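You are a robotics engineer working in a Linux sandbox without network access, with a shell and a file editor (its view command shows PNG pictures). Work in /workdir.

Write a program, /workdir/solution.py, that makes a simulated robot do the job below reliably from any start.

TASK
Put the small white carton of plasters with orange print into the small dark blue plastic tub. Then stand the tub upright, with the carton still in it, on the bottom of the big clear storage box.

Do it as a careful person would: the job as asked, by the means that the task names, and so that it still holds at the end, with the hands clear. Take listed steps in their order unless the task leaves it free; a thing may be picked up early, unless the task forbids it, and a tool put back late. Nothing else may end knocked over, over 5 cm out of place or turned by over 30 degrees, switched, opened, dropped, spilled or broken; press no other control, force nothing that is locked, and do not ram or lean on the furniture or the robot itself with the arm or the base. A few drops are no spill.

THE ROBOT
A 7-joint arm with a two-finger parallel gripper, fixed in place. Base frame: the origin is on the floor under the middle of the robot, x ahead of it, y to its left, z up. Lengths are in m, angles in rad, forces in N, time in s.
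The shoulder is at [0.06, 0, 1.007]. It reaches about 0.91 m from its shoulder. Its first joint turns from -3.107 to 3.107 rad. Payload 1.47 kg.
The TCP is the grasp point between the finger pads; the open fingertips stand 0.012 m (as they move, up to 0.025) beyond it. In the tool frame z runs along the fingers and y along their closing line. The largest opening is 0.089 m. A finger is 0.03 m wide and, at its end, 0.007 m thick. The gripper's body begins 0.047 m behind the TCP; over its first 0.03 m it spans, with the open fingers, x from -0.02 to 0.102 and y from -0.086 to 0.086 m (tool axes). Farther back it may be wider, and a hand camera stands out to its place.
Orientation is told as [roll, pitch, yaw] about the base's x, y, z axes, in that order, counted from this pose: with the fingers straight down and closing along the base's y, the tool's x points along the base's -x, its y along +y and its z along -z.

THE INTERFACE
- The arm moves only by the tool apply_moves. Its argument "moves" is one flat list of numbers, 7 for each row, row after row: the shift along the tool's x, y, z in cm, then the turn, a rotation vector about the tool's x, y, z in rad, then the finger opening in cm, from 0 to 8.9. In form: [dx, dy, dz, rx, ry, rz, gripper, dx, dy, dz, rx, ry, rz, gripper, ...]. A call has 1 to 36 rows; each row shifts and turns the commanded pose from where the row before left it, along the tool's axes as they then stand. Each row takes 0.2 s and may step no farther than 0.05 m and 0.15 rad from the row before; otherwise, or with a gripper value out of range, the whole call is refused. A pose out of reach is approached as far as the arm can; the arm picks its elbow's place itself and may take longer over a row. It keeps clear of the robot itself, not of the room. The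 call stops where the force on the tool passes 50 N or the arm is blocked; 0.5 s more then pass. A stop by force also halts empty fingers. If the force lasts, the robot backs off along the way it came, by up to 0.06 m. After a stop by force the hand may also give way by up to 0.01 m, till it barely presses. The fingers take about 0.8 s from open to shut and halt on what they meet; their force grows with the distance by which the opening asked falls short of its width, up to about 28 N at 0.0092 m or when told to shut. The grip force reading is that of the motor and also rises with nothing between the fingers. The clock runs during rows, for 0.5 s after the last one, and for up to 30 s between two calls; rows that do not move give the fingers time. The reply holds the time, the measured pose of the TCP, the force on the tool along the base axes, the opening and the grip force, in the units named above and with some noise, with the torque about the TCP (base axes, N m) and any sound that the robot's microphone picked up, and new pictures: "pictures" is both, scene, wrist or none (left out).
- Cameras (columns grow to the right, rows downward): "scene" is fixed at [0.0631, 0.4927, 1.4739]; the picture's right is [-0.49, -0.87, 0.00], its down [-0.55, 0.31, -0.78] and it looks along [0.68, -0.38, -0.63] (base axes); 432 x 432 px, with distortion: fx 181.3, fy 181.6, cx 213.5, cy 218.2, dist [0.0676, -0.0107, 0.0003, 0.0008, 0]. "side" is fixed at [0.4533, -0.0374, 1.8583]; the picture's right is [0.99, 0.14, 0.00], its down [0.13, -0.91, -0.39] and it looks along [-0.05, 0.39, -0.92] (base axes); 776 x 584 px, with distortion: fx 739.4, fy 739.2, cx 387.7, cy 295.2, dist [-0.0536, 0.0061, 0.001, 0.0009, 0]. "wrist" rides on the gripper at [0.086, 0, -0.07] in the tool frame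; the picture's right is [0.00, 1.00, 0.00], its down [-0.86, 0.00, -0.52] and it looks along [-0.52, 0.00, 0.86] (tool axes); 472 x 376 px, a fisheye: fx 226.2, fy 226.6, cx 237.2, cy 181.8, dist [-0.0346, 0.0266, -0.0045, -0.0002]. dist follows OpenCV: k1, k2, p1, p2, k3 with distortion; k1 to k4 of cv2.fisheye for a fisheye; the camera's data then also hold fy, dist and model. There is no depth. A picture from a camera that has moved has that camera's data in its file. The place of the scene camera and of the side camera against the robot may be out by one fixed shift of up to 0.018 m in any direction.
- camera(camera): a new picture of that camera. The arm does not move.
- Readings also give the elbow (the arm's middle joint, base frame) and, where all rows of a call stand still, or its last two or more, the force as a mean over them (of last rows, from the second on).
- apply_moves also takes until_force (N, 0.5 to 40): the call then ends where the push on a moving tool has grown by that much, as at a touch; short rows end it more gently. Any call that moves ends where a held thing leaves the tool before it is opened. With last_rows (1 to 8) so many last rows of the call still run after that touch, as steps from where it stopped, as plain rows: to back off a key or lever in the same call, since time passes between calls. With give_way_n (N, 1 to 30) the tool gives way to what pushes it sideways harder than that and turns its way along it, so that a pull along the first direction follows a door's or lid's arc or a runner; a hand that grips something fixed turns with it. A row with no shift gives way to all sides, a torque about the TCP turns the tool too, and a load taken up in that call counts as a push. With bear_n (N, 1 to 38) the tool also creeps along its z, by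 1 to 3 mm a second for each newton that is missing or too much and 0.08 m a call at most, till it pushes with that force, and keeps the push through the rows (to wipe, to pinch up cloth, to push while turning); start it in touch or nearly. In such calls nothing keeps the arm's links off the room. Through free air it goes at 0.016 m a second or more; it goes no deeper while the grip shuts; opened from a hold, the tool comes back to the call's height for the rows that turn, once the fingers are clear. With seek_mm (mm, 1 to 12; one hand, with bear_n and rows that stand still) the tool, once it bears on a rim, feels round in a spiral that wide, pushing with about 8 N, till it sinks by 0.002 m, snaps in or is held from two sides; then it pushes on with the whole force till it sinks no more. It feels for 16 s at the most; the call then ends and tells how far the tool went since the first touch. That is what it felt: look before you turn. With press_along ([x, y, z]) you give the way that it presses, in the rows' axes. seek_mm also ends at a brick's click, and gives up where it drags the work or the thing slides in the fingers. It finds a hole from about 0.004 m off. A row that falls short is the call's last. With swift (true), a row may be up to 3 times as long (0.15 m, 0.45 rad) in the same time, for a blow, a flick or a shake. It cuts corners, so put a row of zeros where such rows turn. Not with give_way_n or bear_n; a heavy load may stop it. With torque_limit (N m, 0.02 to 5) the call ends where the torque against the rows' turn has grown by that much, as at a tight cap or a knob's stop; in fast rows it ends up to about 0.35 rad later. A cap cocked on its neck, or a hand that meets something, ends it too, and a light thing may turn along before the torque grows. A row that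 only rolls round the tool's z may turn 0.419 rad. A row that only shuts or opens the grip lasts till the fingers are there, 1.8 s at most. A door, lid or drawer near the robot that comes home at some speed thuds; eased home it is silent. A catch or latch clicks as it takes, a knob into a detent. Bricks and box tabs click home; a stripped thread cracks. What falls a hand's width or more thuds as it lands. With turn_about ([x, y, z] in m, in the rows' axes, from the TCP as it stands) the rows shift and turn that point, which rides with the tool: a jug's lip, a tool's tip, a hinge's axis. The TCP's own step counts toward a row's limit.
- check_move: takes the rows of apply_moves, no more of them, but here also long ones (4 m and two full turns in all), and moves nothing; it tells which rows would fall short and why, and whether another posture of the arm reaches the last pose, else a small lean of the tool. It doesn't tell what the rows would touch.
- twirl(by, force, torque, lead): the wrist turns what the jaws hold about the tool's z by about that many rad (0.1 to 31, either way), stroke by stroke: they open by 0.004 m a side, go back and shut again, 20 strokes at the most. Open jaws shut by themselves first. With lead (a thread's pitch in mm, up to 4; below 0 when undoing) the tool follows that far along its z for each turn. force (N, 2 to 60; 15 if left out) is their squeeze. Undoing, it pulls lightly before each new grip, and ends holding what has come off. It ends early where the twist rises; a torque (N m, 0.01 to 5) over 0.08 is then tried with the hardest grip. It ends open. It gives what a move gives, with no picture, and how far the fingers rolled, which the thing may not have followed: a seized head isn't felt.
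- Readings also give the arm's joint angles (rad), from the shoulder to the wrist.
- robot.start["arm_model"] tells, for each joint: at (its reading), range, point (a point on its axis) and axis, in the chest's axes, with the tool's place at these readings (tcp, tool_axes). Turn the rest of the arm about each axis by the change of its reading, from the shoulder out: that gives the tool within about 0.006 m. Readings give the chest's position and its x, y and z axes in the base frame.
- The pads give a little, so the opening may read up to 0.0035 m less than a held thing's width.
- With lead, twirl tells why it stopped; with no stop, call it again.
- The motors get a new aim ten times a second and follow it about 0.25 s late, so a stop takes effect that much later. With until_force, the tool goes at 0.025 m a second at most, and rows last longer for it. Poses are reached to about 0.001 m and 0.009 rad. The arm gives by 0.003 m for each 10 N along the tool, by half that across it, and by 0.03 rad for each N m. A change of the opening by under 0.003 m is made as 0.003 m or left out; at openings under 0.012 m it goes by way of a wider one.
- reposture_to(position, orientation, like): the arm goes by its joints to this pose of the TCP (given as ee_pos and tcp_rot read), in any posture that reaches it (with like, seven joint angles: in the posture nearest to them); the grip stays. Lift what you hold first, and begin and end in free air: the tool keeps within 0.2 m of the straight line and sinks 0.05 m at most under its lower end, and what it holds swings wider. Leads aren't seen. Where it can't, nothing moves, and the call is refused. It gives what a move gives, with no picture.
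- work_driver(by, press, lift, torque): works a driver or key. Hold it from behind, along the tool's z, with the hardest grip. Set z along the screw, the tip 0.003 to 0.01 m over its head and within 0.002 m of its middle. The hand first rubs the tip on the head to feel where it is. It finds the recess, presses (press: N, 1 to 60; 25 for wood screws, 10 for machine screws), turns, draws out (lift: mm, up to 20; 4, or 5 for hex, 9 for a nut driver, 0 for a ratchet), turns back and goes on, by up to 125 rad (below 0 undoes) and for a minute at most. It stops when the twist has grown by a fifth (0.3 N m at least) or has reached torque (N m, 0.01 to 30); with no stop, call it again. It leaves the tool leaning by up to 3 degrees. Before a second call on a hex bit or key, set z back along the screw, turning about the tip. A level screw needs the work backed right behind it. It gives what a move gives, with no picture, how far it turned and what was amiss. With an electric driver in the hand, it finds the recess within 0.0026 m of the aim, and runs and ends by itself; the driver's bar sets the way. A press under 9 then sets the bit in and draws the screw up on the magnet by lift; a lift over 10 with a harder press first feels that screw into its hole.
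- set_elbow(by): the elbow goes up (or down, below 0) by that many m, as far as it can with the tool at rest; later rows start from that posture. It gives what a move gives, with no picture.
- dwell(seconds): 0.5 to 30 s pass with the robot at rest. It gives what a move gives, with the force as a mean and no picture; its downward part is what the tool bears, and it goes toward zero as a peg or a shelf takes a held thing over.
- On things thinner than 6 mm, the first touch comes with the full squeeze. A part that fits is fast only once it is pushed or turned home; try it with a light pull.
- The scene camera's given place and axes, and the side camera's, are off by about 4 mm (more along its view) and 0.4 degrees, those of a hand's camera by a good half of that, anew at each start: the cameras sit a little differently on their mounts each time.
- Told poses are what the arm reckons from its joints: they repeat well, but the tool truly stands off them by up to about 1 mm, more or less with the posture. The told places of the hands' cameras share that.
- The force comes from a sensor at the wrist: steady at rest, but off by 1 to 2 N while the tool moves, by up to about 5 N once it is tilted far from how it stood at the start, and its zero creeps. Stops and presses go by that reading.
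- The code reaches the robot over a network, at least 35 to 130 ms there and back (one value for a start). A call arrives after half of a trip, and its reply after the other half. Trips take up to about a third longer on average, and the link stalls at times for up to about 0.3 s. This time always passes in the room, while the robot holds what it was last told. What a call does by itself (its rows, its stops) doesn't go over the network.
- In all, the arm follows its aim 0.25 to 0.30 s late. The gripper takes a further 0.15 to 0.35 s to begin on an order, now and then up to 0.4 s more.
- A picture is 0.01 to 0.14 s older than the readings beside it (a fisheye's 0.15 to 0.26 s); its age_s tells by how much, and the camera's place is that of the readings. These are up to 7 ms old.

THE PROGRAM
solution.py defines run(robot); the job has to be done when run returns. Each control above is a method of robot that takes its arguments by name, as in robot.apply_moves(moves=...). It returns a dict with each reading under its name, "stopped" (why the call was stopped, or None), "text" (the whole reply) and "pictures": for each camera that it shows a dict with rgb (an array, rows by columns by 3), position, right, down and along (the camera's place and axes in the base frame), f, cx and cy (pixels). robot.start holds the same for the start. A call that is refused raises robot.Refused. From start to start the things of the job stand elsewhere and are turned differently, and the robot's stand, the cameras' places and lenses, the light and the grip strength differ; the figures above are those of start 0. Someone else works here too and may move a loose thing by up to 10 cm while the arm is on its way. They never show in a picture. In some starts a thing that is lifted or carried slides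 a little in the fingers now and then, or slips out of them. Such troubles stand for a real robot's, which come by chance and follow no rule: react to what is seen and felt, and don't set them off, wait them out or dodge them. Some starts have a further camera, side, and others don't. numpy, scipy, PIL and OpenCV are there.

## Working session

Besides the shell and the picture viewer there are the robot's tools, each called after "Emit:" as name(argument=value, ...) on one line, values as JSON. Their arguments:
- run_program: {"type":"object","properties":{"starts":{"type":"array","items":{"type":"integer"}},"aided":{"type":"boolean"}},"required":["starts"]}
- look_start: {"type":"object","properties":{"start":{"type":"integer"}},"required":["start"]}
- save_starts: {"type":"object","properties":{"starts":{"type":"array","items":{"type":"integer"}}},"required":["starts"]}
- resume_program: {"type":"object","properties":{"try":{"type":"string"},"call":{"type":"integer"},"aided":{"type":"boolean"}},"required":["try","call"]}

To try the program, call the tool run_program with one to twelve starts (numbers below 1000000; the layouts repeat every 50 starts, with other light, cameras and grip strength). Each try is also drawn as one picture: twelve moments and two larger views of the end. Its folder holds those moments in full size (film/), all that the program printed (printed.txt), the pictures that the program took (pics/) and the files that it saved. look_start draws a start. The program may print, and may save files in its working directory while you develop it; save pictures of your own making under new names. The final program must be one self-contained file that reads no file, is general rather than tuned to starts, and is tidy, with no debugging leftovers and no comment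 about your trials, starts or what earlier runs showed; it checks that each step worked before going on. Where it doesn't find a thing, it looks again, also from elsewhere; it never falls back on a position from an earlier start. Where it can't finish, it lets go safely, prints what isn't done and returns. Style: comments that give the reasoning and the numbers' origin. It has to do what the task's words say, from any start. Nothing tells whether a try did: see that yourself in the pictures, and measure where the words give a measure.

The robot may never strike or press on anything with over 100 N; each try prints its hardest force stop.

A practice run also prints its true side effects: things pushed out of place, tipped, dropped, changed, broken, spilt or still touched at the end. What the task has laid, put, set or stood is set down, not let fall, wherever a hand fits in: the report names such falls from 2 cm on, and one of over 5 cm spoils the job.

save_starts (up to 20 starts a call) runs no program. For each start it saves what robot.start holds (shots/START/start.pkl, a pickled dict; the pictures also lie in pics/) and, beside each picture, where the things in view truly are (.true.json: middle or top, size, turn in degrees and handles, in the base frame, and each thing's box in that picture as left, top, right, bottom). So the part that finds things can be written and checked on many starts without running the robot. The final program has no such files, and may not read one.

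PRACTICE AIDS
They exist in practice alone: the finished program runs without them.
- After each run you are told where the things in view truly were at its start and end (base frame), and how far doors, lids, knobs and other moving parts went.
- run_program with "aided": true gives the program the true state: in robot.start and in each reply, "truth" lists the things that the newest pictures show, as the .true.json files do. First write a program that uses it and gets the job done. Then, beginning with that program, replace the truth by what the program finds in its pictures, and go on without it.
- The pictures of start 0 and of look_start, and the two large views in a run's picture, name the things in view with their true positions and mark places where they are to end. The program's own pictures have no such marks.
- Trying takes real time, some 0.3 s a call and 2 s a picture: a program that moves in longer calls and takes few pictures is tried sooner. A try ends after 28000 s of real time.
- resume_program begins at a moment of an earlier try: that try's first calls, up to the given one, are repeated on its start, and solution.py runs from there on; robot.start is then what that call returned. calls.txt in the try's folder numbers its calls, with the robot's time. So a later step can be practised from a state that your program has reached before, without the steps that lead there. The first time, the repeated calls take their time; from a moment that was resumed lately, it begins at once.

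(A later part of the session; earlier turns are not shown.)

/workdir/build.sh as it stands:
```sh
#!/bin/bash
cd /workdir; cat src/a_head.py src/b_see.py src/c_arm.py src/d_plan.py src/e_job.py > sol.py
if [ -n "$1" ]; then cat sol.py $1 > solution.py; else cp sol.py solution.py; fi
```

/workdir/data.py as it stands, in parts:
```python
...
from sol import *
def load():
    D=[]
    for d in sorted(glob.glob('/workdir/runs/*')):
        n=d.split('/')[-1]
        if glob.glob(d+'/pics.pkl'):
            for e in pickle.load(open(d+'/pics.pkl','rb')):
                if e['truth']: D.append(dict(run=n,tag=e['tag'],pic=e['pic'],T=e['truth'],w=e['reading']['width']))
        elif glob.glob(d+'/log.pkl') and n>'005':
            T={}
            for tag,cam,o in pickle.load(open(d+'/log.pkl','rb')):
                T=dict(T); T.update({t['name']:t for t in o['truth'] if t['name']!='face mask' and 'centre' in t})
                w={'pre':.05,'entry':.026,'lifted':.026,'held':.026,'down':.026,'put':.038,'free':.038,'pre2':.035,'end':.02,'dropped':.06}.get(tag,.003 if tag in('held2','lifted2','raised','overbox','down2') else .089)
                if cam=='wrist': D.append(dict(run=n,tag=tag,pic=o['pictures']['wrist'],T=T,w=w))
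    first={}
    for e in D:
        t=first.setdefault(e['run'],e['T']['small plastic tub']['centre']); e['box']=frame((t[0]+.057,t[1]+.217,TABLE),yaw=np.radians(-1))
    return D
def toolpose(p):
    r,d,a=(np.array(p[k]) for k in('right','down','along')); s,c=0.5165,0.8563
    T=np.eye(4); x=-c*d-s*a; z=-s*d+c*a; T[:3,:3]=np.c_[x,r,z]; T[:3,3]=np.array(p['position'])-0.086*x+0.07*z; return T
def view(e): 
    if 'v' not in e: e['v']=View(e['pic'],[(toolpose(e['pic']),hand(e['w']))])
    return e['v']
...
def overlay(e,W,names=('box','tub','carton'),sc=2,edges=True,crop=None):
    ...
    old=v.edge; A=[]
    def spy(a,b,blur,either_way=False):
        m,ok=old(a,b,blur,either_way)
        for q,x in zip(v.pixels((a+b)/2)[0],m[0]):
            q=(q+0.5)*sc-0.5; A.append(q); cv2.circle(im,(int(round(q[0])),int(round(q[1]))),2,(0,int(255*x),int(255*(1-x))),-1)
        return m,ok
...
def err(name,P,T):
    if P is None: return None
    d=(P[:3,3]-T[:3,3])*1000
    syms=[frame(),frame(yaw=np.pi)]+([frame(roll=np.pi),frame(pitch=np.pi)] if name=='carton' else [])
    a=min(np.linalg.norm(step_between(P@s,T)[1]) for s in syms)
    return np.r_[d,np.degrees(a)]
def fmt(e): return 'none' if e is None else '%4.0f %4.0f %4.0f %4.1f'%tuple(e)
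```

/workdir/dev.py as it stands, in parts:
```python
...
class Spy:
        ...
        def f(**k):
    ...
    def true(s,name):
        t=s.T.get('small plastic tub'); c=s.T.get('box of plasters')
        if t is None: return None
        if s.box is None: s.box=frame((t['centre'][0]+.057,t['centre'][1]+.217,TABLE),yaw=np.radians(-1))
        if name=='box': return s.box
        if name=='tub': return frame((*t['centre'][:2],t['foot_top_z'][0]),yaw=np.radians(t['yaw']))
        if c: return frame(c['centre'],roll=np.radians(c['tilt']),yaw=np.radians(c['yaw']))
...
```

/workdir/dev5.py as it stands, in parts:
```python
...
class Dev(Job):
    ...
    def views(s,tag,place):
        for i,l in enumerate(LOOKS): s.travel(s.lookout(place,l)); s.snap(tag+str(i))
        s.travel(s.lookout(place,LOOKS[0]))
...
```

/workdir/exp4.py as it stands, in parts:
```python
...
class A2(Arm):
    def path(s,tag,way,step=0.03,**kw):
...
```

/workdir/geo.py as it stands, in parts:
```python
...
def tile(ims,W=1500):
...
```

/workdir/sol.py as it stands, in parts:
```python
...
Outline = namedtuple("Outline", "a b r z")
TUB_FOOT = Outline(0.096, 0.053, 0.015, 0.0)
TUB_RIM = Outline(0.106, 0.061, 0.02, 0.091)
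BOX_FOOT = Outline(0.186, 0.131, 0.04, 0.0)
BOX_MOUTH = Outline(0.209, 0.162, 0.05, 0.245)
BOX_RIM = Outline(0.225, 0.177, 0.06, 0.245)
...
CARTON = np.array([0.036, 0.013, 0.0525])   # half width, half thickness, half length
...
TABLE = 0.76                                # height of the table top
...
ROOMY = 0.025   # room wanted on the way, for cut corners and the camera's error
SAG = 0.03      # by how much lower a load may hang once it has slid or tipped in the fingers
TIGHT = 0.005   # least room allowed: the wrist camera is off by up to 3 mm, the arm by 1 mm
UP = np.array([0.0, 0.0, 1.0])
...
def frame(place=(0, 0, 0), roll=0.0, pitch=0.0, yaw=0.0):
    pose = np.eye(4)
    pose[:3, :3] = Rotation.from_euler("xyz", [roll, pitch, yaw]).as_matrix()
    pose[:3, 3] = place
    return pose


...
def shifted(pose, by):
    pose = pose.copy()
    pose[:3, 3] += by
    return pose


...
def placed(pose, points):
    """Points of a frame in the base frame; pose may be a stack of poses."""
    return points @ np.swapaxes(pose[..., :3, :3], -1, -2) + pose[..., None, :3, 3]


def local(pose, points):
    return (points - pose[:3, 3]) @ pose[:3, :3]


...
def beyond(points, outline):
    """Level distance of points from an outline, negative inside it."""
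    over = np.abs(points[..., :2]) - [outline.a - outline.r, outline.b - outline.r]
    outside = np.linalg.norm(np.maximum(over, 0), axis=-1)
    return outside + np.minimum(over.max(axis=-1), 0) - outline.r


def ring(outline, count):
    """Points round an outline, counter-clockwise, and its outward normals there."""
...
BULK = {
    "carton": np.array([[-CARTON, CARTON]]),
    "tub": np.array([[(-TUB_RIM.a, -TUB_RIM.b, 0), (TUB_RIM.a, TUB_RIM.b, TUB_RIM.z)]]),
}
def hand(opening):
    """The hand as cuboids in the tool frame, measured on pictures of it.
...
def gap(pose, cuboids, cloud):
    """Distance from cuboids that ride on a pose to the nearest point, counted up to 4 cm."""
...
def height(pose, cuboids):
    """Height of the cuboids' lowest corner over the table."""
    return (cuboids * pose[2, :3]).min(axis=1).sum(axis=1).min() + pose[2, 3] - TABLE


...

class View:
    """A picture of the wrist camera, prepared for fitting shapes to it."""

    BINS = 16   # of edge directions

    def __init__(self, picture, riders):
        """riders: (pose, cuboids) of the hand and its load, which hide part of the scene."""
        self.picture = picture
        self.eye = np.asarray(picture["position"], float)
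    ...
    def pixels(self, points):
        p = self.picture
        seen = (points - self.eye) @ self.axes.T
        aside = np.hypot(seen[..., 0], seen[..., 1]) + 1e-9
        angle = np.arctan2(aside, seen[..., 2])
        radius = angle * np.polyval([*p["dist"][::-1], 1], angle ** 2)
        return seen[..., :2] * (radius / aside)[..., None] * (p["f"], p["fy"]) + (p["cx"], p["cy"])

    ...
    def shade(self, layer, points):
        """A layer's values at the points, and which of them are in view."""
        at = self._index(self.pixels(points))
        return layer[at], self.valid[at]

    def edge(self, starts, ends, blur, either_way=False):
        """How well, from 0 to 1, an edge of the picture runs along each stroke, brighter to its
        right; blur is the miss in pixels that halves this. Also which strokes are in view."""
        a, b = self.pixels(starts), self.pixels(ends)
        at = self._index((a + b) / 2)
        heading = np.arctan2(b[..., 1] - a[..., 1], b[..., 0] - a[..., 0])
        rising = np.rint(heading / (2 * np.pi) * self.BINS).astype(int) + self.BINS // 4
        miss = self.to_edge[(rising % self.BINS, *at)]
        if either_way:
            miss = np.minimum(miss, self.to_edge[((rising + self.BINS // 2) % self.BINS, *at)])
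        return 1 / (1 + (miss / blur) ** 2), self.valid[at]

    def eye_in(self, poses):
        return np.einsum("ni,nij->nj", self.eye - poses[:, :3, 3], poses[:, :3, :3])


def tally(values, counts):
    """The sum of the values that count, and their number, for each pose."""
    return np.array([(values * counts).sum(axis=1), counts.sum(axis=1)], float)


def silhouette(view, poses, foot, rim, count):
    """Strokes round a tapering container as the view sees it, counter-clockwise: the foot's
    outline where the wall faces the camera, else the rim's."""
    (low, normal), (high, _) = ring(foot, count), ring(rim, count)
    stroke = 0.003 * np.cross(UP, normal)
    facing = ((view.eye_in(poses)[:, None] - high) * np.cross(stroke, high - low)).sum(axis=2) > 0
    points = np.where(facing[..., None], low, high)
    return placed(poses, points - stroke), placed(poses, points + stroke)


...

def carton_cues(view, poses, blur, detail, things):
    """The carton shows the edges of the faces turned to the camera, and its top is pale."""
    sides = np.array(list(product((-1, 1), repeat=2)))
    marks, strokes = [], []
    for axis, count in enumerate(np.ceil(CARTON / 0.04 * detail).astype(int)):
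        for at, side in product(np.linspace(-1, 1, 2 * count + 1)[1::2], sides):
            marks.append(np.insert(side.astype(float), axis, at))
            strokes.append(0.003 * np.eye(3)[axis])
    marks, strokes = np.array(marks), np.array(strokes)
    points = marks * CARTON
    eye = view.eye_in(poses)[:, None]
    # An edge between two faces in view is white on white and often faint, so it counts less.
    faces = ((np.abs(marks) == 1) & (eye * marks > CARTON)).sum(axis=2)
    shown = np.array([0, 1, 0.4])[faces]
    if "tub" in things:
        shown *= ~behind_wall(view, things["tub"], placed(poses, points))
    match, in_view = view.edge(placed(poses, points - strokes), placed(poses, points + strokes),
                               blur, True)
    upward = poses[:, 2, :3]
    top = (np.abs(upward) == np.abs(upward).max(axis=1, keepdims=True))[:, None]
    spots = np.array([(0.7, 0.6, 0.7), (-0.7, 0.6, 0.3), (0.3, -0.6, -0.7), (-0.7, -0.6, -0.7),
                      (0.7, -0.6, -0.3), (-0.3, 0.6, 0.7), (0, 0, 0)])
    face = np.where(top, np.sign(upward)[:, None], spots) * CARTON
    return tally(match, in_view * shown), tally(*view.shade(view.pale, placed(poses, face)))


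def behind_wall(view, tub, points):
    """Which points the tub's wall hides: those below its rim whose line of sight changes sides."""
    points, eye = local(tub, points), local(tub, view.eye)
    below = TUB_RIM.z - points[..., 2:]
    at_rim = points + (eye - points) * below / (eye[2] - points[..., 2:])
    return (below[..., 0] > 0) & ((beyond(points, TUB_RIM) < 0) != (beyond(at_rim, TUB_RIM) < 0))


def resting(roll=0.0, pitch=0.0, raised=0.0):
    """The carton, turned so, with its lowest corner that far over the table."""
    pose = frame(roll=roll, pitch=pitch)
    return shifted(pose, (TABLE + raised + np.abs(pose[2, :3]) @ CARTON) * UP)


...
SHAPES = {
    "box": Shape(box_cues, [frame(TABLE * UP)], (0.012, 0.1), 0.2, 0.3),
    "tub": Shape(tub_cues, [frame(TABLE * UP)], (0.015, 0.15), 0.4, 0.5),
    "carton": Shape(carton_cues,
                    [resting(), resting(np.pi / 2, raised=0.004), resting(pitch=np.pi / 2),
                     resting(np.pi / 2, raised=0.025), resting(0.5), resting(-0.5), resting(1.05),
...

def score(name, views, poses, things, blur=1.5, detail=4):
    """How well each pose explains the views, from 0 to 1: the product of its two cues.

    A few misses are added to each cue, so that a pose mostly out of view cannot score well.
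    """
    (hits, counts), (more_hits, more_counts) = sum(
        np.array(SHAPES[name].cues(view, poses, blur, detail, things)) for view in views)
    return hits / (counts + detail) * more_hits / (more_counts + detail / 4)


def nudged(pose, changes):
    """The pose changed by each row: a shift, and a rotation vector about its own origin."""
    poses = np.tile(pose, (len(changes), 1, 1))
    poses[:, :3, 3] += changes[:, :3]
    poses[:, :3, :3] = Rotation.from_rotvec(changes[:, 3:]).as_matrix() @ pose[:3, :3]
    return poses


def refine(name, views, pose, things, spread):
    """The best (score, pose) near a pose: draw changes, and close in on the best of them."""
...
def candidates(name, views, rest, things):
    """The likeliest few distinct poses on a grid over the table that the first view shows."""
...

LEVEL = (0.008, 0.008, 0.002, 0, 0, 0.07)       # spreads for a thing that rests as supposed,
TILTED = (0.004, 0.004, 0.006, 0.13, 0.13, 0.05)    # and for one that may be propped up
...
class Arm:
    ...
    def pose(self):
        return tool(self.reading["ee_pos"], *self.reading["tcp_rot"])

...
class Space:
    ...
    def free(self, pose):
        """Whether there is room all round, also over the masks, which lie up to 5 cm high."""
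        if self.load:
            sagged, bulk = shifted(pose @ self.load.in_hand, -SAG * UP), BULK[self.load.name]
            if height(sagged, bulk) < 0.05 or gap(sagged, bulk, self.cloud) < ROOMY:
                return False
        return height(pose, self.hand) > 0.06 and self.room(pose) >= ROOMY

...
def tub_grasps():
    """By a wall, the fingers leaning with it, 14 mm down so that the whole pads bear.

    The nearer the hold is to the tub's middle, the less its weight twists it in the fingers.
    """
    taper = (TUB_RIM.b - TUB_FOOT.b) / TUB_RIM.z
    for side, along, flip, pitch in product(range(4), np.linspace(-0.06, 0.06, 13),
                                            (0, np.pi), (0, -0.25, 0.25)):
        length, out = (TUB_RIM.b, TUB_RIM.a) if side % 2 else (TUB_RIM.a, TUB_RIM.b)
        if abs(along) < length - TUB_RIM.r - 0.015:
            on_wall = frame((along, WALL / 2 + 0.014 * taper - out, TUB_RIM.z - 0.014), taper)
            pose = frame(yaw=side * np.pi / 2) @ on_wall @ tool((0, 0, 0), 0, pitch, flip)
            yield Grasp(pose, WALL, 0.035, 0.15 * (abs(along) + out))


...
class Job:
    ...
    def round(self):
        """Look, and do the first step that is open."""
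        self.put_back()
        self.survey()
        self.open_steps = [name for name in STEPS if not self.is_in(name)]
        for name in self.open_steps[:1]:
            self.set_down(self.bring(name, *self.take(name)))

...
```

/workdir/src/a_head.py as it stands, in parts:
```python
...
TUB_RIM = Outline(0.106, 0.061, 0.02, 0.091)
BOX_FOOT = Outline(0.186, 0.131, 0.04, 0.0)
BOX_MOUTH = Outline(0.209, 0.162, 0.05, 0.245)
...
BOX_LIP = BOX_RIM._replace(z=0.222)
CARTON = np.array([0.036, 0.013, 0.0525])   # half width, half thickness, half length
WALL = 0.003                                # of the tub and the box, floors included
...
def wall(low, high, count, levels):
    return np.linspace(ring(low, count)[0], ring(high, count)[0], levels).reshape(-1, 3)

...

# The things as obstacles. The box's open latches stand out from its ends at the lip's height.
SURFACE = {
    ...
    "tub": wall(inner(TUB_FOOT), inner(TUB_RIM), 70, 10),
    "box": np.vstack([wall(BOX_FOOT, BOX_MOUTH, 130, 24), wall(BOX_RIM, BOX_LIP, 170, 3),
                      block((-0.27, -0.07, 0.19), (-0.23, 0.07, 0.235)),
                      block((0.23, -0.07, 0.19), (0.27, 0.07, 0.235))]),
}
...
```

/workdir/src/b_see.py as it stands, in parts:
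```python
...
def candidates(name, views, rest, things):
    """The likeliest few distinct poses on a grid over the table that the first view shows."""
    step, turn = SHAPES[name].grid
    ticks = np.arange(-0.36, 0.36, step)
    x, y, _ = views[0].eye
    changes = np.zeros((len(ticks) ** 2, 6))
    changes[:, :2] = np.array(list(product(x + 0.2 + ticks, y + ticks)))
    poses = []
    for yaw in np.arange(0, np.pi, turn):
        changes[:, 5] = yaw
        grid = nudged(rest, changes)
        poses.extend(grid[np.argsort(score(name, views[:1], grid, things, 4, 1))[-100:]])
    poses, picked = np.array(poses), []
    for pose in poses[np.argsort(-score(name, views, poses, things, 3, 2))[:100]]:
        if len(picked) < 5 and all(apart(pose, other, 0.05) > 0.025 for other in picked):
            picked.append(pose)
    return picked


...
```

```bash
cd /workdir
python3 - <<'E'
p='/workdir/src/a_head.py'; s=open(p).read()
s=s.replace("SAG = 0.03      # by how much lower a load may hang once it has slid or tipped in the fingers","SAG = 0.04      # by how much lower a load may slide or tip and still be between the pads")
s=s.replace('''BOX_MOUTH =''','''BOX_FLOOR = Outline(0.178, 0.126, 0.025, 0.003)
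BOX_MOUTH =''')
open(p,'w').write(s)
p='/workdir/src/d_plan.py'; s=open(p).read()
s=s.replace("if height(sagged, bulk) < 0.05 or gap(sagged, bulk, self.cloud) < ROOMY:","if height(sagged, bulk) < 0.05 or gap(sagged, bulk, self.cloud) < 2 * TIGHT:")
s=s.replace("14 mm down so that the whole pads bear.","25 mm down so that it can slide a good way.").replace("WALL / 2 + 0.014 * taper - out, TUB_RIM.z - 0.014)","WALL / 2 + 0.025 * taper - out, TUB_RIM.z - 0.025)")
open(p,'w').write(s)

p='/workdir/src/b_see.py'; s=open(p).read()
old=s[s.index("def silhouette("):s.index("def carton_cues(")]
new='''def hidden(view, points, things, containers):
    """Which points lie behind the wall of one of these containers. The box's is too milky to
    show the tub or the carton."""
    behind = np.zeros(points.shape[:-1], bool)
    for name in things.keys() & containers:
        foot, mouth, rim = PROFILE[name]
        spots, eye = local(things[name], points), local(things[name], view.eye)
        share = spots[..., 2] / rim.z
        inside = (1 - share) * beyond(spots, foot) + share * beyond(spots, mouth) < 0
        at_rim = spots + (eye - spots) * (rim.z - spots[..., 2:]) / (eye[2] - spots[..., 2:])
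        behind |= (share < 1) & np.where(inside, beyond(at_rim, mouth) > 0, beyond(at_rim, rim) < 0)
    return behind


def silhouette(view, poses, foot, rim, count):
    """Points round a tapering container as the view sees it, and a counter-clockwise stroke at
    each: the foot's outline where the wall faces the camera, else the rim's."""
    (low, normal), (high, _) = ring(foot, count), ring(rim, count)
    strokes = np.cross(UP, normal)
    facing = ((view.eye_in(poses)[:, None] - high) * np.cross(strokes, high - low)).sum(axis=2) > 0
    return np.where(facing[..., None], low, high), strokes


def tub_cues(view, poses, blur, detail, things):
    """The tub is darker than all round it, and dark and bluish just inside its rim."""
    points, strokes = silhouette(view, poses, TUB_FOOT, TUB_RIM, 16 * detail)
    match, in_view = view.edge(poses, points, strokes, blur)
    in_view &= ~hidden(view, placed(poses, points), things, {"box"})
    inside = placed(poses, ring(TUB_RIM, 8 * detail)[0] * (0.92, 0.86, 1))
    dark, shown = view.shade(view.dark, inside)
    return tally(match, in_view), tally(dark, shown & ~hidden(view, inside, things, {"box"}))


def box_cues(view, poses, blur, detail, things):
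    """The clear box shows by its outline, by the darker areas inside its rim and its floor's
    edge, and by six bright ribs, 12 mm wide and 51 mm apart, across its floor.

    The ribs alone would fit as well one rib further on, so the ends are a cue of their own.
    """
    outline, around = silhouette(view, poses, BOX_FOOT, BOX_RIM, 8 * detail)
    parts = [view.edge(poses, outline, around, blur, either_way=True)]
    parts += [view.edge(poses, ring(edge, 8 * detail)[0], around, blur)
              for edge in (BOX_MOUTH, BOX_FLOOR)]
    match, in_view = np.concatenate(parts, axis=2)
    at_end = np.tile(around[:, 1] ** 2, 3)
    middle, side, y = np.array(list(product(0.0514 * np.arange(-2.5, 3), (-1, 1),
                                            np.linspace(-0.099, 0.099, 2 * detail + 1)[1::2]))).T
    flanks = np.c_[middle + 0.006 * side, y, np.full(len(y), 0.001)]
    ribs = view.edge(poses, flanks, np.outer(side, (0, -1, 0)), blur)
    return tally(match, in_view * at_end), tally(match, in_view * (1 - at_end)), tally(*ribs)


'''
s=s.replace(old,new)
old=s[s.index("def behind_wall("):s.index("def resting(")]
s=s.replace(old,"")
s=s.replace('''    if "tub" in things:
        shown *= ~behind_wall(view, things["tub"], placed(poses, points))
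    match, in_view = view.edge(placed(poses, points - strokes), placed(poses, points + strokes),
                               blur, True)
''','''    shown *= ~hidden(view, placed(poses, points), things, {"tub", "box"})
    match, in_view = view.edge(poses, points, strokes, blur, either_way=True)
''').replace("strokes.append(0.003 * np.eye(3)[axis])","strokes.append(np.eye(3)[axis])")
s=s.replace('''    face = np.where(top, np.sign(upward)[:, None], spots) * CARTON
    return tally(match, in_view * shown), tally(*view.shade(view.pale, placed(poses, face)))''','''    face = placed(poses, np.where(top, np.sign(upward)[:, None], spots) * CARTON)
    pale, seen = view.shade(view.pale, face)
    return (tally(match, in_view * shown),
            tally(pale, seen & ~hidden(view, face, things, {"tub", "box"})))''')
s=s.replace('''    def edge(self, starts, ends, blur, either_way=False):
        """How well, from 0 to 1, an edge of the picture runs along each stroke, brighter to its
        right; blur is the miss in pixels that halves this. Also which strokes are in view."""
        a, b = self.pixels(starts), self.pixels(ends)
''','''    def edge(self, poses, points, strokes, blur, either_way=False):
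        """How well, from 0 to 1, an edge of the picture runs along the stroke at each point,
        brighter to its right; blur is the miss in pixels that halves this. Also which points are
        in view."""
        a, b = (self.pixels(placed(poses, points + end * strokes)) for end in (-0.003, 0.003))
''')
old=s[s.index("def score("):s.index("def nudged(")]
new='''def score(name, views, poses, things, blur=1.5, detail=4):
    """How well each pose explains the views, from 0 to 1: the geometric mean of its cues."""
    tallies = sum(np.array(SHAPES[name].cues(view, poses, blur, detail, things)) for view in views)
    return np.prod(tallies[:, 0] / tallies[:, 1], axis=0) ** (1 / len(tallies))


'''
s=s.replace(old,new)
s=s.replace('''    """The sum of the values that count, and their number, for each pose."""
    return np.array([(values * counts).sum(axis=1), counts.sum(axis=1)], float)''','''    """For each pose, the sum of the values that count, and their number. The others add to the
    number a little, so that a pose mostly out of sight cannot score well."""
    return np.array([(values * counts).sum(axis=1), (0.04 + 0.96 * counts).sum(axis=1)])''')
s=s.replace('''class View:''','''PROFILE = {"tub": (TUB_FOOT, TUB_RIM, TUB_RIM), "box": (BOX_FOOT, BOX_MOUTH, BOX_RIM)}


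class View:''')
open(p,'w').write(s)

p='/workdir/data.py'; s=open(p).read()
s=s.replace("D.append(dict(run=n,tag=e['tag'],pic=e['pic'],T=e['truth'],w=e['reading']['width']))","D.append(dict(run=n,tag=e['tag'],pic=e['pic'],T=e['truth'],w=e['reading']['width'],load=e.get('load')))")
s=s.replace("def load():","def load(first='005'):").replace("        n=d.split('/')[-1]\n","        n=d.split('/')[-1]\n        if n<first: continue\n")
s=s.replace("    first={}\n","    first={}\n")
s=s.replace("e['v']=View(e['pic'],[(toolpose(e['pic']),hand(e['w']))])","e['v']=View(e['pic'],[(toolpose(e['pic']),hand(e['w']))]+([(toolpose(e['pic'])@e['load'][1],BULK[e['load'][0]])] if e.get('load') else []))")
s=s.replace('''    def spy(a,b,blur,either_way=False):
        m,ok=old(a,b,blur,either_way)
        for q,x in zip(v.pixels((a+b)/2)[0],m[0]):''','''    def spy(P,a,b,blur,either_way=False):
        m,ok=old(P,a,b,blur,either_way)
        for q,x in zip(v.pixels(placed(P,a))[0],m[0]):''')
open(p,'w').write(s)
E
./build.sh; cat > v/t12.py <<'E'
import sys,time; sys.path.insert(0,'/workdir')
from data import *
import sol
first=sys.argv[1]; names=sys.argv[2].split(','); stages=sys.argv[3].split(',')
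D=load(first); runs=sorted({e['run'] for e in D})
for n in SHAPES: SHAPES[n]=SHAPES[n]._replace(sure=0)
for run in runs:
  G={e['tag']:e for e in D if e['run']==run}
  for st in stages:
    tags=[st+str(k) for k in range(3 if st[0]=='s' or st in('lying','in','before','after') else 1)]
    if not all(t in G for t in tags) or 'box of plasters' not in G[tags[-1]]['T']: continue
    V=[view(G[t]) for t in tags]; T=true(G[tags[-1]]); out=''
    for n in names:
        W={k:T[k] for k in ['box','tub','carton'][:['box','tub','carton'].index(n)]}
        t=time.time(); tr=refine(n,V,T[n],W,LEVEL)
        F=sorted([refine(n,V,c,W,LEVEL) for c in candidates(n,V,SHAPES[n].rests[0],W)],key=lambda f:-f[0])
        good=[f for f in F if np.abs(err(n,f[1],tr[1])).max()<12]; bad=[f for f in F if np.abs(err(n,f[1],tr[1])).max()>=12]
        out+=' | true %.2f %s found %.2f false %s %.0fs'%(tr[0],fmt(err(n,tr[1],T[n])),good[0][0] if good else 0,'%.2f %s'%(bad[0][0],fmt(err(n,bad[0][1],T[n]))) if bad else '-',time.time()-t)
    print('%-12s %-6s'%(run,st),out,flush=True)
    for t in tags: del G[t]['v']
E
python3 v/t12.py 009 box stand,s0_,s1_,s2_,carry_box
```

```text
009_start1   stand   | true 0.50    1   -3   -1  0.1 found 0.00 false 0.47  106   -3   -2  0.4 3s
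009_start2   stand   | true 0.49    1   -1   -4  0.1 found 0.49 false 0.47   54   -0   -4  0.0 3s
010_start12  stand   | true 0.51    2   -3   -4  0.1 found 0.52 false 0.42  161   -2   -6  0.2 3s
010_start2   stand   | true 0.51    1   -1   -4  0.1 found 0.51 false 0.46   54   -1   -4  0.2 3s
012_start21  s0_     | true 0.46    0    2   -1  0.2 found 0.00 false 0.20  218 -216    1  0.6 3s
012_start21  s1_     | true 0.48   -0    0   -1  0.0 found 0.00 false 0.26  206  -92    6  2.1 3s
012_start21  s2_     | true 0.35   -0    2   -2  0.5 found 0.00 false 0.22  168 -147    8 85.7 3s
012_start21  carry_box  | true 0.59   -1    2   -1  0.6 found 0.60 false 0.50 -104    3   -2  0.3 2s
014_start25  s0_     | true 0.56   -3   -1   -5  0.3 found 0.00 false 0.30  311  -44  -12  0.8 2s
014_start25  s1_     | true 0.56   -3   -1   -5  0.3 found 0.00 false 0.39   -3  -23   -5  1.0 2s
014_start25  s2_     | true 0.44   -4   -1   -5  0.5 found 0.00 false 0.34   -4  -22   -6  0.9 2s
014_start25  carry_box  | true 0.70   -3    0   -5  0.5 found 0.71 false 0.53   51   -1   -7  0.5 2s
014_start62  s0_     | true 0.51   -4   -2   -0  0.5 found 0.42 false 0.40   -4  -19    2  0.4 2s
014_start62  s1_     | true 0.52   -4   -2   -1  0.5 found 0.46 false 0.39   50  -16   -2  0.0 3s
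014_start62  s2_     | true 0.41   -4   -2   -0  0.6 found 0.00 false 0.26   43  -62    0 86.5 3s
014_start62  carry_box  | true 0.72   -4   -1   -1  0.7 found 0.74 false 0.54   51   -2   -2  0.9 2s
```

```bash
cd /workdir && cat > v/t13.py <<'E'
import sys,time; sys.path.insert(0,'/workdir')
from data import *
from geo import tile
D=load('009'); ims=[]
np.set_printoptions(precision=2,suppress=True,linewidth=200)
for run,st in(('014_start62','s0_'),('009_start1','stand')):
  E=[e for e in D if e['run']==run and e['tag'][:-1]==st][:3]; T=true(E[0]); V=[view(e) for e in E]
  P=refine('box',V,T['box'],{},LEVEL)[1]
  for e in E:
    c=np.array(box_cues(view(e),np.array([P,shifted(P,(.052,0,0)),shifted(P,(.104,0,0))]),1.5,4,{})); print(run,e['tag'],(c[:,0]/c[:,1]).T.ravel(),c[:,1,0])
    if e['tag'] in('s0_0','s0_1','s0_2','stand2'): ims.append(overlay(e,dict(box=P))[:660])
cv2.imwrite('v/a.png',tile(ims,1900))
E
python3 v/t13.py
```

```text
014_start62 s0_0 [0.35 0.31 0.15 0.26 0.34 0.11 0.04 0.32 0.12] [35.03 51.37 48.  ]
014_start62 s0_1 [0.34 0.62 0.84 0.44 0.59 0.81 0.43 0.54 0.81] [25.83 47.13 40.32]
014_start62 s0_2 [0.59 0.77 0.75 0.27 0.66 0.76 0.32 0.57 0.74] [29.04 44.88 48.  ]
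009_start1 stand0 [0.27 0.6  0.7  0.36 0.53 0.67 0.38 0.49 0.64] [24.77 51.07 46.08]
009_start1 stand1 [0.24 0.38 0.5  0.28 0.4  0.39 0.31 0.37 0.33] [18.73 47.51 44.16]
009_start1 stand2 [0.55 0.63 0.76 0.35 0.56 0.72 0.31 0.56 0.67] [23.49 36.99 40.32]
```

View /workdir/v/a.png

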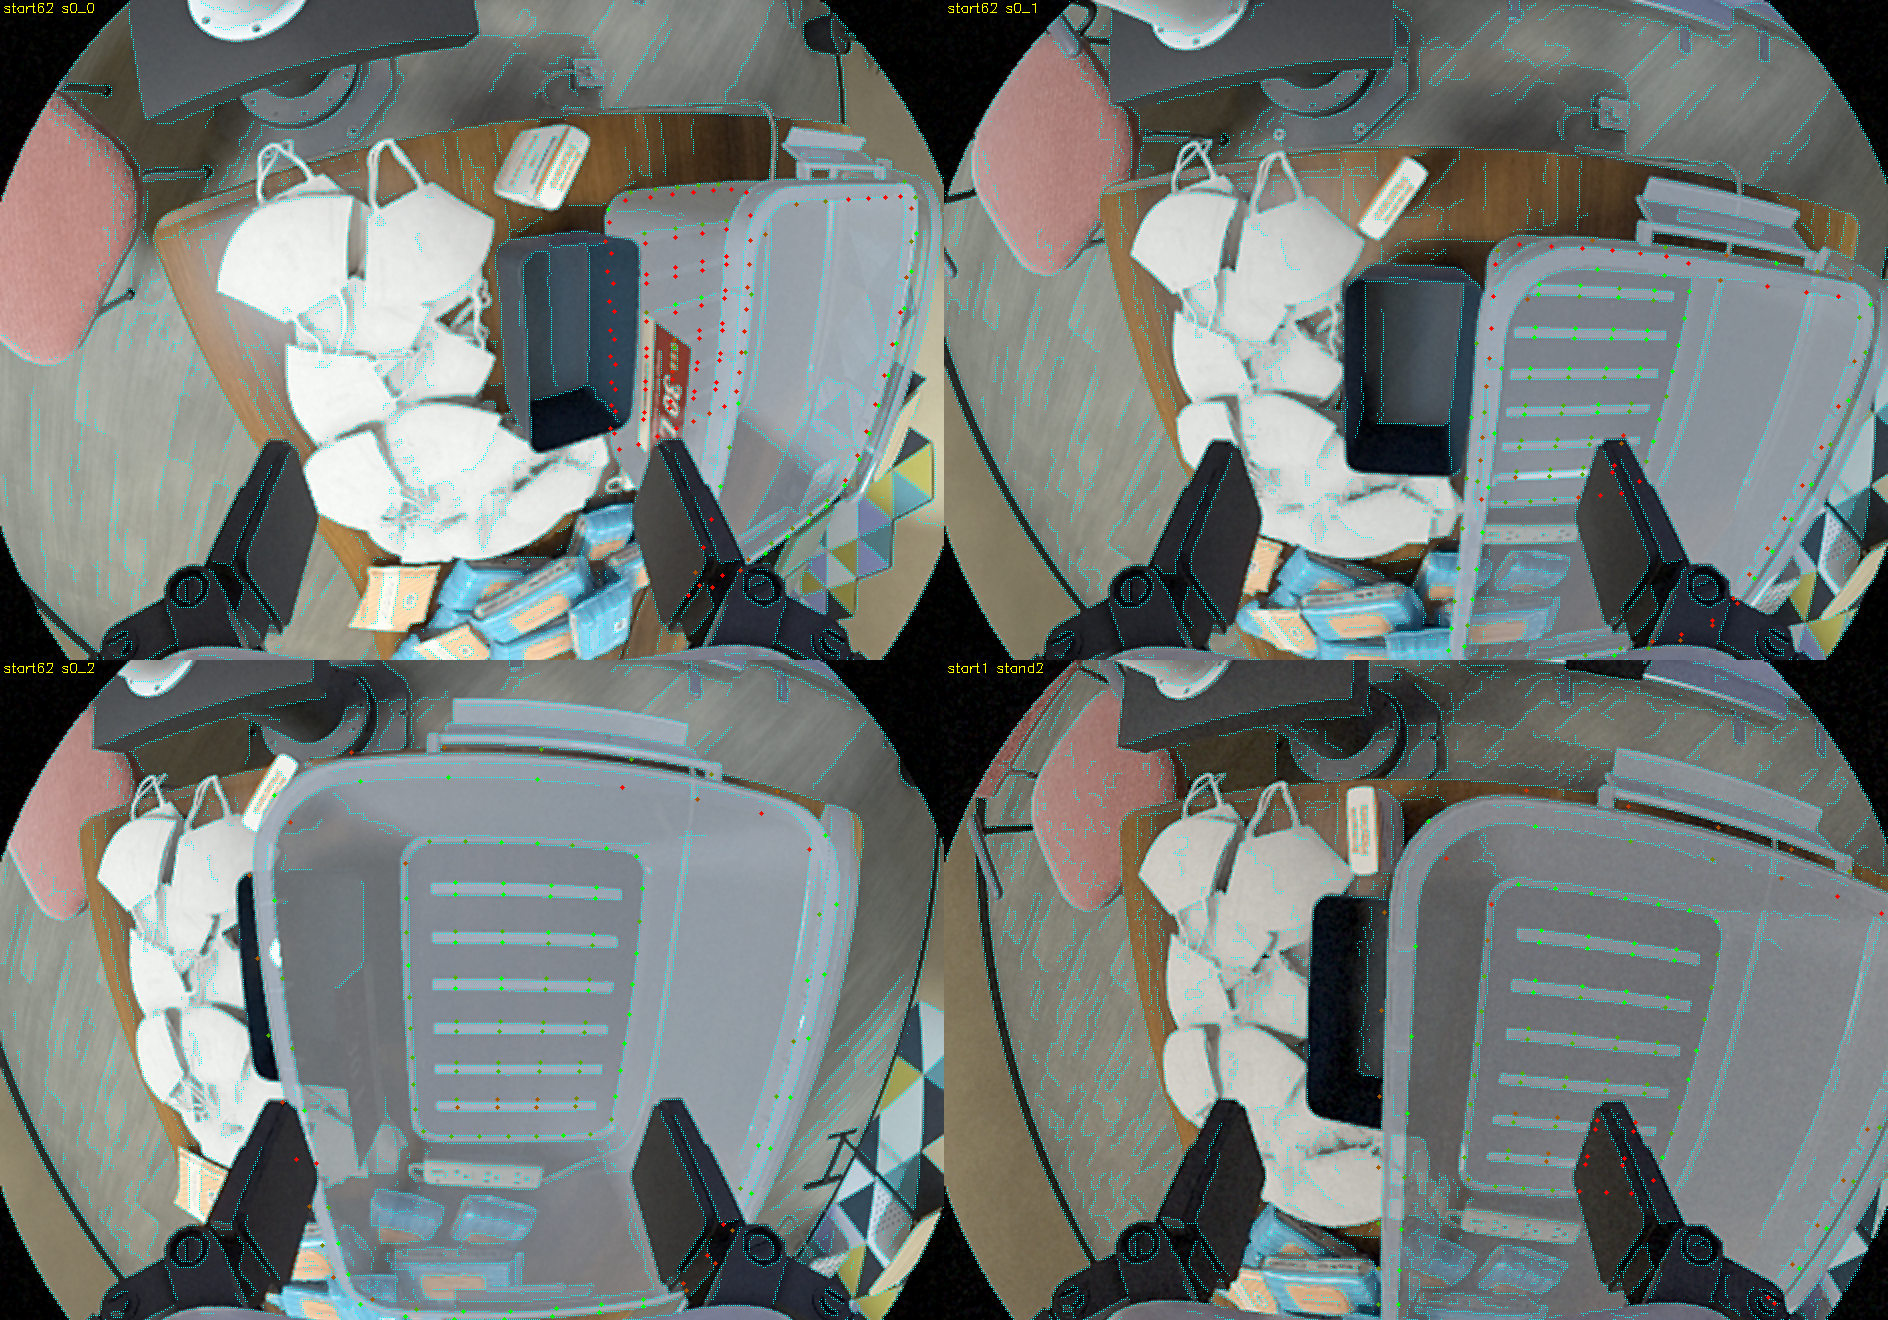

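```bash
cd /workdir && python3 - <<'E'
p='/workdir/src/b_see.py'; s=open(p).read()
old=s[s.index("def hidden("):s.index("def silhouette(")]
new='''def behind_wall(container, points, eye):
    """Which points the container's wall hides from the eye, all given in its own frame."""
    foot, mouth, rim = PROFILE[container]
    z = points[..., 2:]
    share = z[..., 0] / rim.z
    inside = (1 - share) * beyond(points, foot) + share * beyond(points, mouth) < 0
    at_rim = points + (eye - points) * (rim.z - z) / (eye[..., 2:] - z)
    return (share < 1) & np.where(inside, beyond(at_rim, mouth) > 0, beyond(at_rim, rim) < 0)


def in_sight(view, points, things, containers):
    """Which points none of these containers hides. The box's wall is too milky to see through."""
    seen = np.ones(points.shape[:-1], bool)
    for name in things.keys() & containers:
        seen &= ~behind_wall(name, local(things[name], points), local(things[name], view.eye))
    return seen


'''
s=s.replace(old,new).replace("~hidden(","in_sight(")
old=s[s.index("    outline, around = silhouette(view, poses, BOX_FOOT"):s.index("def carton_cues(")]
new='''    def on_floor(points, strokes):
        match, in_view = view.edge(poses, points, strokes, blur)
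        return match, in_view & ~behind_wall("box", points, view.eye_in(poses)[:, None])

    outline, around = silhouette(view, poses, BOX_FOOT, BOX_RIM, 12 * detail)
    match, in_view = np.concatenate([view.edge(poses, outline, around, blur, either_way=True),
                                     view.edge(poses, ring(BOX_MOUTH, 12 * detail)[0], around, blur),
                                     on_floor(ring(BOX_FLOOR, 12 * detail)[0], around)], axis=2)
    at_end = np.tile(around[:, 1] ** 2, 3)
    middle, side, y = np.array(list(product(0.0514 * np.arange(-2.5, 3), (-1, 1),
                                            np.linspace(-0.099, 0.099, 2 * detail + 1)[1::2]))).T
    ribs = on_floor(np.c_[middle + 0.006 * side, y, np.full(len(y), 0.001)],
                    np.outer(side, (0, -1, 0)))
    return tally(match, in_view * at_end), tally(match, in_view * (1 - at_end)), tally(*ribs)


'''
s=s.replace(old,new)
open(p,'w').write(s)
E
./build.sh; cat > v/t14.py <<'E'
import sys,time; sys.path.insert(0,'/workdir')
from data import *
import sol
D=[e for e in load() if e['tag'] in('over','look','lookA','stand0','stand2','s0_0','s0_1','s0_2','s0_3','s1_2','overbox','carry_box0')]
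print(len(D))
def sc(o,kind,other=None):
    s=0;n=0
    for e in D:
        v=view(e); P=e['box'][None]; pts,nr=ring(o,96); st=np.cross(UP,nr)
        if kind in('rim','foot'):
            pts,st=silhouette(v,P,*((sol.BOX_FOOT,o) if kind=='rim' else (o,sol.BOX_RIM)),96)
        m,ok=v.edge(P,pts,st,1.5,kind in('rim','foot'))
        if kind=='floor': ok=ok&~behind_wall('box',pts,v.eye_in(P)[:,None])
        if kind in('rim','foot'): ok=ok&((pts[...,2]>0.1)==(kind=='rim'))
        s+=(m*ok).sum(); n+=ok.sum()
    return s/n
for kind,o in(('rim',BOX_RIM),('mouth',BOX_MOUTH),('floor',BOX_FLOOR),('foot',BOX_FOOT)):
    best=sc(o,kind); print(kind,'start %.3f'%best,end=' ')
    for it in range(3):
        for f,d in (('a',.001),('b',.001),('r',.005),('z',.002)):
            if f=='z' and kind in('floor','foot'): continue
            for k in(-3,-2,-1,1,2,3) if it==0 else (-1,1):
                q=o._replace(**{f:round(getattr(o,f)+k*d,4)}); x=sc(q,kind)
                if x>best: best,o=x,q
    print(o,'%.3f'%best,flush=True)
E
python3 v/t14.py
```

```text
93
rim start 0.510 Outline(a=0.225, b=0.177, r=0.055, z=0.241) 0.563
mouth start 0.294 Outline(a=0.211, b=0.164, r=0.045, z=0.241) 0.428
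floor start 0.551 Outline(a=0.177, b=0.124, r=0.025, z=0.003) 0.581
foot start 0.455 Outline(a=0.188, b=0.135, r=0.035, z=0.0) 0.545
```

```bash
cd /workdir && python3 - <<'E'
p='/workdir/src/a_head.py'; s=open(p).read()
old=s[s.index("BOX_FOOT = "):s.index("CARTON = ")]
new='''BOX_FOOT = Outline(0.188, 0.135, 0.035, 0.0)
BOX_FLOOR = Outline(0.177, 0.124, 0.025, 0.003)
BOX_MOUTH = Outline(0.211, 0.164, 0.045, 0.241)
BOX_RIM = Outline(0.225, 0.177, 0.055, 0.241)
'''
s=s.replace(old,new)
s=s.replace('''# The things as obstacles. The box's open latches stand out from its ends at the lip's height.''','''# The things as obstacles. The box's rim is a band 23 mm high; its open latches stand out from it.''')
s=s.replace('''np.vstack([wall(BOX_FOOT, BOX_MOUTH, 130, 24), wall(BOX_RIM, BOX_LIP, 170, 3),
''','''np.vstack([wall(BOX_FOOT, BOX_MOUTH, 130, 24),
                      wall(BOX_RIM._replace(z=0.222), BOX_RIM._replace(z=0.245), 170, 3),
''')
open(p,'w').write(s)
p='/workdir/src/b_see.py'; s=open(p).read()
s=s.replace('''over the table that the first view shows."""''','''over the table before the camera."""''')
s=s.replace("ticks = np.arange(-0.36, 0.36, step)\n    x, y, _ = views[0].eye","ticks = np.arange(-0.39, 0.39, step)\n    x, y, _ = np.mean([view.eye for view in views], axis=0)")
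s=s.replace("score(name, views[:1], grid, things, 4, 1)","score(name, views, grid, things, 4, 1)")
open(p,'w').write(s)
E
./build.sh; python3 v/t12.py 009 box stand,s0_,s1_,s2_,carry_box
```

```text
009_start1   stand   | true 0.64    2   -1    1  0.0 found 0.64 false 0.54   53   -3    2  0.3 12s
009_start2   stand   | true 0.61    1    1   -0  0.3 found 0.61 false 0.47   51   -2    1  1.1 14s
010_start12  stand   | true 0.66    2   -2   -1  0.1 found 0.66 false 0.50  -49   -1   -0  0.1 13s
010_start2   stand   | true 0.66    1    1   -1  0.2 found 0.66 false 0.50   52   -1   -0  0.1 12s
012_start21  s0_     | true 0.64   -0    2    2  0.1 found 0.64 false 0.48   52    1    1  0.3 12s
012_start21  s1_     | true 0.64   -1    2    2  0.2 found 0.64 false 0.49   51   -0    3  0.0 11s
012_start21  s2_     | true 0.43   -1    3    2  0.6 found 0.44 false 0.32   51   -2    5  1.1 10s
012_start21  carry_box  | true 0.67   -1    1   -0  0.5 found 0.69 false 0.53 -104    3    1  0.3 3s
014_start25  s0_     | true 0.67   -3   -0   -2  0.6 found 0.67 false 0.39 -159    2   -3  0.3 10s
014_start25  s1_     | true 0.67   -3    0   -3  0.5 found 0.67 false 0.49   -2   36   -3  0.4 9s
014_start25  s2_     | true 0.49   -4    0   -3  0.4 found 0.50 false 0.35   -3  -15   -4  0.4 10s
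014_start25  carry_box  | true 0.76   -4    0   -3  0.5 found 0.75 false 0.52   49   -1   -4  0.8 3s
014_start62  s0_     | true 0.68   -4   -1    2  0.6 found 0.68 false 0.45  -55   -1    1  0.3 11s
014_start62  s1_     | true 0.68   -4   -1    2  0.4 found 0.68 false 0.56   49   -2    2  0.2 10s
014_start62  s2_     | true 0.53   -5   -1    2  0.6 found 0.52 false 0.33  -56   -0    1  0.6 10s
014_start62  carry_box  | true 0.75   -4   -2    1  0.4 found 0.77 false 0.48 -159    1    1  0.2 3s
```

```bash
cd /workdir && python3 v/t12.py 009 tub,carton stand,s0_,near_carton,carry_tub,s1_,near_tub,s2_
```

```text
009_start1   stand   | true 0.85   -1   -2    1  0.2 found 0.85 false - 4s | true 0.78    1   -1   -4  0.4 found 0.79 false 0.65  549 -204   -2 49.0 9s
009_start2   stand   | true 0.85   -1    0    0  0.1 found 0.85 false - 5s | true 0.84    1    0   -4  1.7 found 0.84 false 0.69  555 -192    1 35.4 10s
010_start12  stand   | true 0.83   -2   -2    0  0.1 found 0.84 false - 5s | true 0.84    1    0   -7  0.9 found 0.84 false 0.66  561 -196    3  7.2 9s
010_start2   stand   | true 0.85   -1   -0    0  0.1 found 0.85 false - 5s | true 0.83    1   -0   -4  1.8 found 0.83 false 0.66  556 -191    2 35.9 9s
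012_start21  s0_     | true 0.84   -2    2    2  0.1 found 0.84 false - 5s | true 0.83    1    2   -2  0.2 found 0.84 false 0.66  506 -273   -3 14.5 10s
012_start21  near_carton  | true 0.84    3    0   -1  0.2 found 0.84 false 0.74  192   52    2 17.8 2s | true 0.90    6    2   -4  0.8 found 0.90 false 0.79  310   61   -3 58.2 3s
012_start21  carry_tub  | true 0.92   -3    1    5  0.1 found 0.94 false 0.72    1  155   -5 89.5 2s | true 0.46  -48  -27    2  1.6 found 0.00 false 0.76  312 -129 -152 56.1 3s
012_start21  s1_     | true 0.81   -2    2    2  0.1 found 0.81 false - 5s | true 0.90    1    3   -1  0.7 found 0.90 false 0.61  296  191   -3 57.2 10s
012_start21  near_tub  | true 0.78    5    3    2  0.0 found 0.80 false 0.82   28  110   -1  0.1 2s | true 0.46   22  -23    8  8.5 found 0.00 false 0.75   21   86    4 18.8 3s
012_start21  s2_     | true 0.84   -3    1    4  0.3 found 0.84 false 0.58   45  -37   -2 86.4 5s | true 0.83   -1    3    1  4.4 found 0.83 false 0.67  254 -522  -10 48.7 10s
014_start25  s0_     | true 0.75   -6    0    0  0.1 found 0.77 false 0.53  353   92   -4 76.6 6s | true 0.80   -2    0   -2  0.8 found 0.80 false 0.65  414  353    3 49.5 11s
014_start25  near_carton  | true 0.75  -11   -3   -3  3.0 found 0.76 false 0.76  -29   -1   -1  0.9 2s | true 0.92    8    1   -6  0.1 found 0.00 false 0.82  326  -67   -0 80.7 3s
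014_start25  carry_tub  | true 0.91   -3    0    1  0.4 found 0.92 false 0.73    9  109   -6  0.1 2s | true 0.56  -20   83  -21 16.1 found 0.00 false 0.77  375  152 -160 86.7 3s
014_start25  s1_     | true 0.76   -6   -0   -0  0.3 found 0.76 false 0.50  359   91   -8 76.4 5s | true 0.81   -4    0   -3  0.5 found 0.81 false 0.66  206  368    0 44.8 10s
014_start25  near_tub  | true 0.80   -6   -0   -1  0.5 found 0.81 false 0.85   16  108   -4  0.3 2s | true 0.61   46  -33    6  3.8 found 0.00 false 0.71   11  -73   -1 23.9 3s
014_start25  s2_     | true 0.92   -5   -1   -3  0.7 found 0.92 false 0.52  301 -144   -8 79.7 5s | true 0.85   -4   -0   -3  0.3 found 0.85 false 0.65 -315  116   -0 75.6 10s
014_start62  s0_     | true 0.82   -5   -2    4  0.3 found 0.82 false 0.59  346   91    4 72.3 5s | true 0.83   -2   -0   -2  0.4 found 0.83 false 0.63  478 -340    6 12.2 10s
014_start62  near_carton  | true 0.75   -5    0    7  0.4 found 0.00 false 0.79   -9  153   -4 89.3 2s | true 0.80   -1   -0   -6  0.0 found 0.00 false 0.76   43  -70    2 84.9 4s
014_start62  carry_tub  | true 0.90   -0   -1    8  0.3 found 0.88 false 0.77  -45   45    0 89.6 2s | true 0.65  -10  -28   -1  9.8 found 0.00 false 0.79  107   63 -158 40.6 4s
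014_start62  s1_     | true 0.81   -6   -2    4  0.5 found 0.82 false 0.56  349   90    3 72.9 5s | true 0.84   -3   -1   -1  2.0 found 0.85 false 0.63  158 -362   -1 20.2 10s
014_start62  near_tub  | true 0.82    4   -0    2  0.8 found 0.80 false 0.85   17  113  -12  0.1 2s | true 0.70    5    3   -7  1.5 found 0.00 false 0.75   41  -89   -2 15.7 4s
014_start62  s2_     | true 0.89   -7   -3    4  0.3 found 0.89 false 0.58  295 -143   -3 77.0 5s | true 0.84    1    0   -3  0.3 found 0.84 false 0.63  101 -599   -5 27.3 12s
```

```bash
cd /workdir && python3 - <<'E'
p='/workdir/src/b_see.py'; s=open(p).read()
old=s[s.index("def tally("):s.index("def behind_wall(")]
new='''def tally(values, counts):
    """For each pose: the sum of the values that count, their number, and the number of all."""
    return np.array([(values * counts).sum(axis=1), counts.sum(axis=1),
                     np.full(len(values), values.shape[1])])


'''
s=s.replace(old,new)
old=s[s.index("def score("):s.index("def nudged(")]
new='''def score(name, views, poses, things, blur=1.5, detail=4):
    """How well each pose explains the views, from 0 to 1: the geometric mean of its cues.

    A tenth of one view's marks are added as misses, so that a pose mostly out of sight cannot
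    score well.
    """
    tallies = sum(np.array(SHAPES[name].cues(view, poses, blur, detail, things)) for view in views)
    hits, counts, marks = np.moveaxis(tallies, 1, 0)
    return np.prod(hits / (counts + 0.1 * marks / len(views)), axis=0) ** (1 / len(hits))


'''
s=s.replace(old,new)
s=s.replace("LEVEL = (0.008, 0.008, 0.002, 0, 0, 0.07)       #","LEVEL = (0.008, 0.008, 0, 0, 0, 0.07)           #")
open(p,'w').write(s)
E
./build.sh; cat > v/t15.py <<'E'
import sys,time; sys.path.insert(0,'/workdir')
from data import *
import sol
A=load()
D=[e for e in A if e['tag'] in('over','look','lookA','stand0','stand1','stand2','s0_0','s0_1','s0_2','s0_3','near_carton0','near_tub0','carry_tub0','pre','pre2','entry','put','before0','before1','before2')]
def sc():
    s=0;n=0
    for e in D:
        T=true(e); T['tub'][2,3]=TABLE; c=tub_cues(view(e),T['tub'][None],1.5,6,T)[0]; s+=c[0,0]; n+=c[1,0]
    return s/n
best=sc(); print(len(D),best)
for it in range(3):
  for name,f,d in (('TUB_RIM','a',.001),('TUB_RIM','b',.001),('TUB_RIM','z',.001),('TUB_RIM','r',.003),('TUB_FOOT','a',.001),('TUB_FOOT','b',.001),('TUB_FOOT','r',.003)):
    for k in(-2,-1,1,2):
        o=getattr(sol,name); setattr(sol,name,o._replace(**{f:round(getattr(o,f)+k*d,4)})); x=sc()
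        if x>best: best=x
        else: setattr(sol,name,o)
print(sol.TUB_RIM,sol.TUB_FOOT,best)
D=[e for e in D if e['tag'] not in('carry_tub0','entry','near_tub0','pre2') and 'box of plasters' in e['T'] and e['T']['box of plasters']['tilt']==0 and e['T']['box of plasters']['centre'][2]<0.82]
def sc2():
    s=0;n=0
    for e in D:
        T=true(e); P=T['carton'].copy(); P[2,3]+=sol.CARTON[2]-0.052; c=carton_cues(view(e),P[None],1.5,6,T)[0]; s+=c[0,0]; n+=c[1,0]
    return s/n
best=sc2(); print(len(D),best)
for it in range(3):
  for ax in range(3):
    for k in(-2,-1,1,2):
        sol.CARTON[ax]+=k*0.0005; x=sc2()
        if x>best: best=x
        else: sol.CARTON[ax]-=k*0.0005
print(sol.CARTON,best)
E
python3 v/t15.py
```

```text
193 0.5212209944870765
Outline(a=0.105, b=0.062, r=0.017, z=0.09) Outline(a=0.099, b=0.054, r=0.015, z=0.0) 0.5554592714274479
155 0.5290759114557183
[0.0345 0.012  0.051 ] 0.6284963689595842
```

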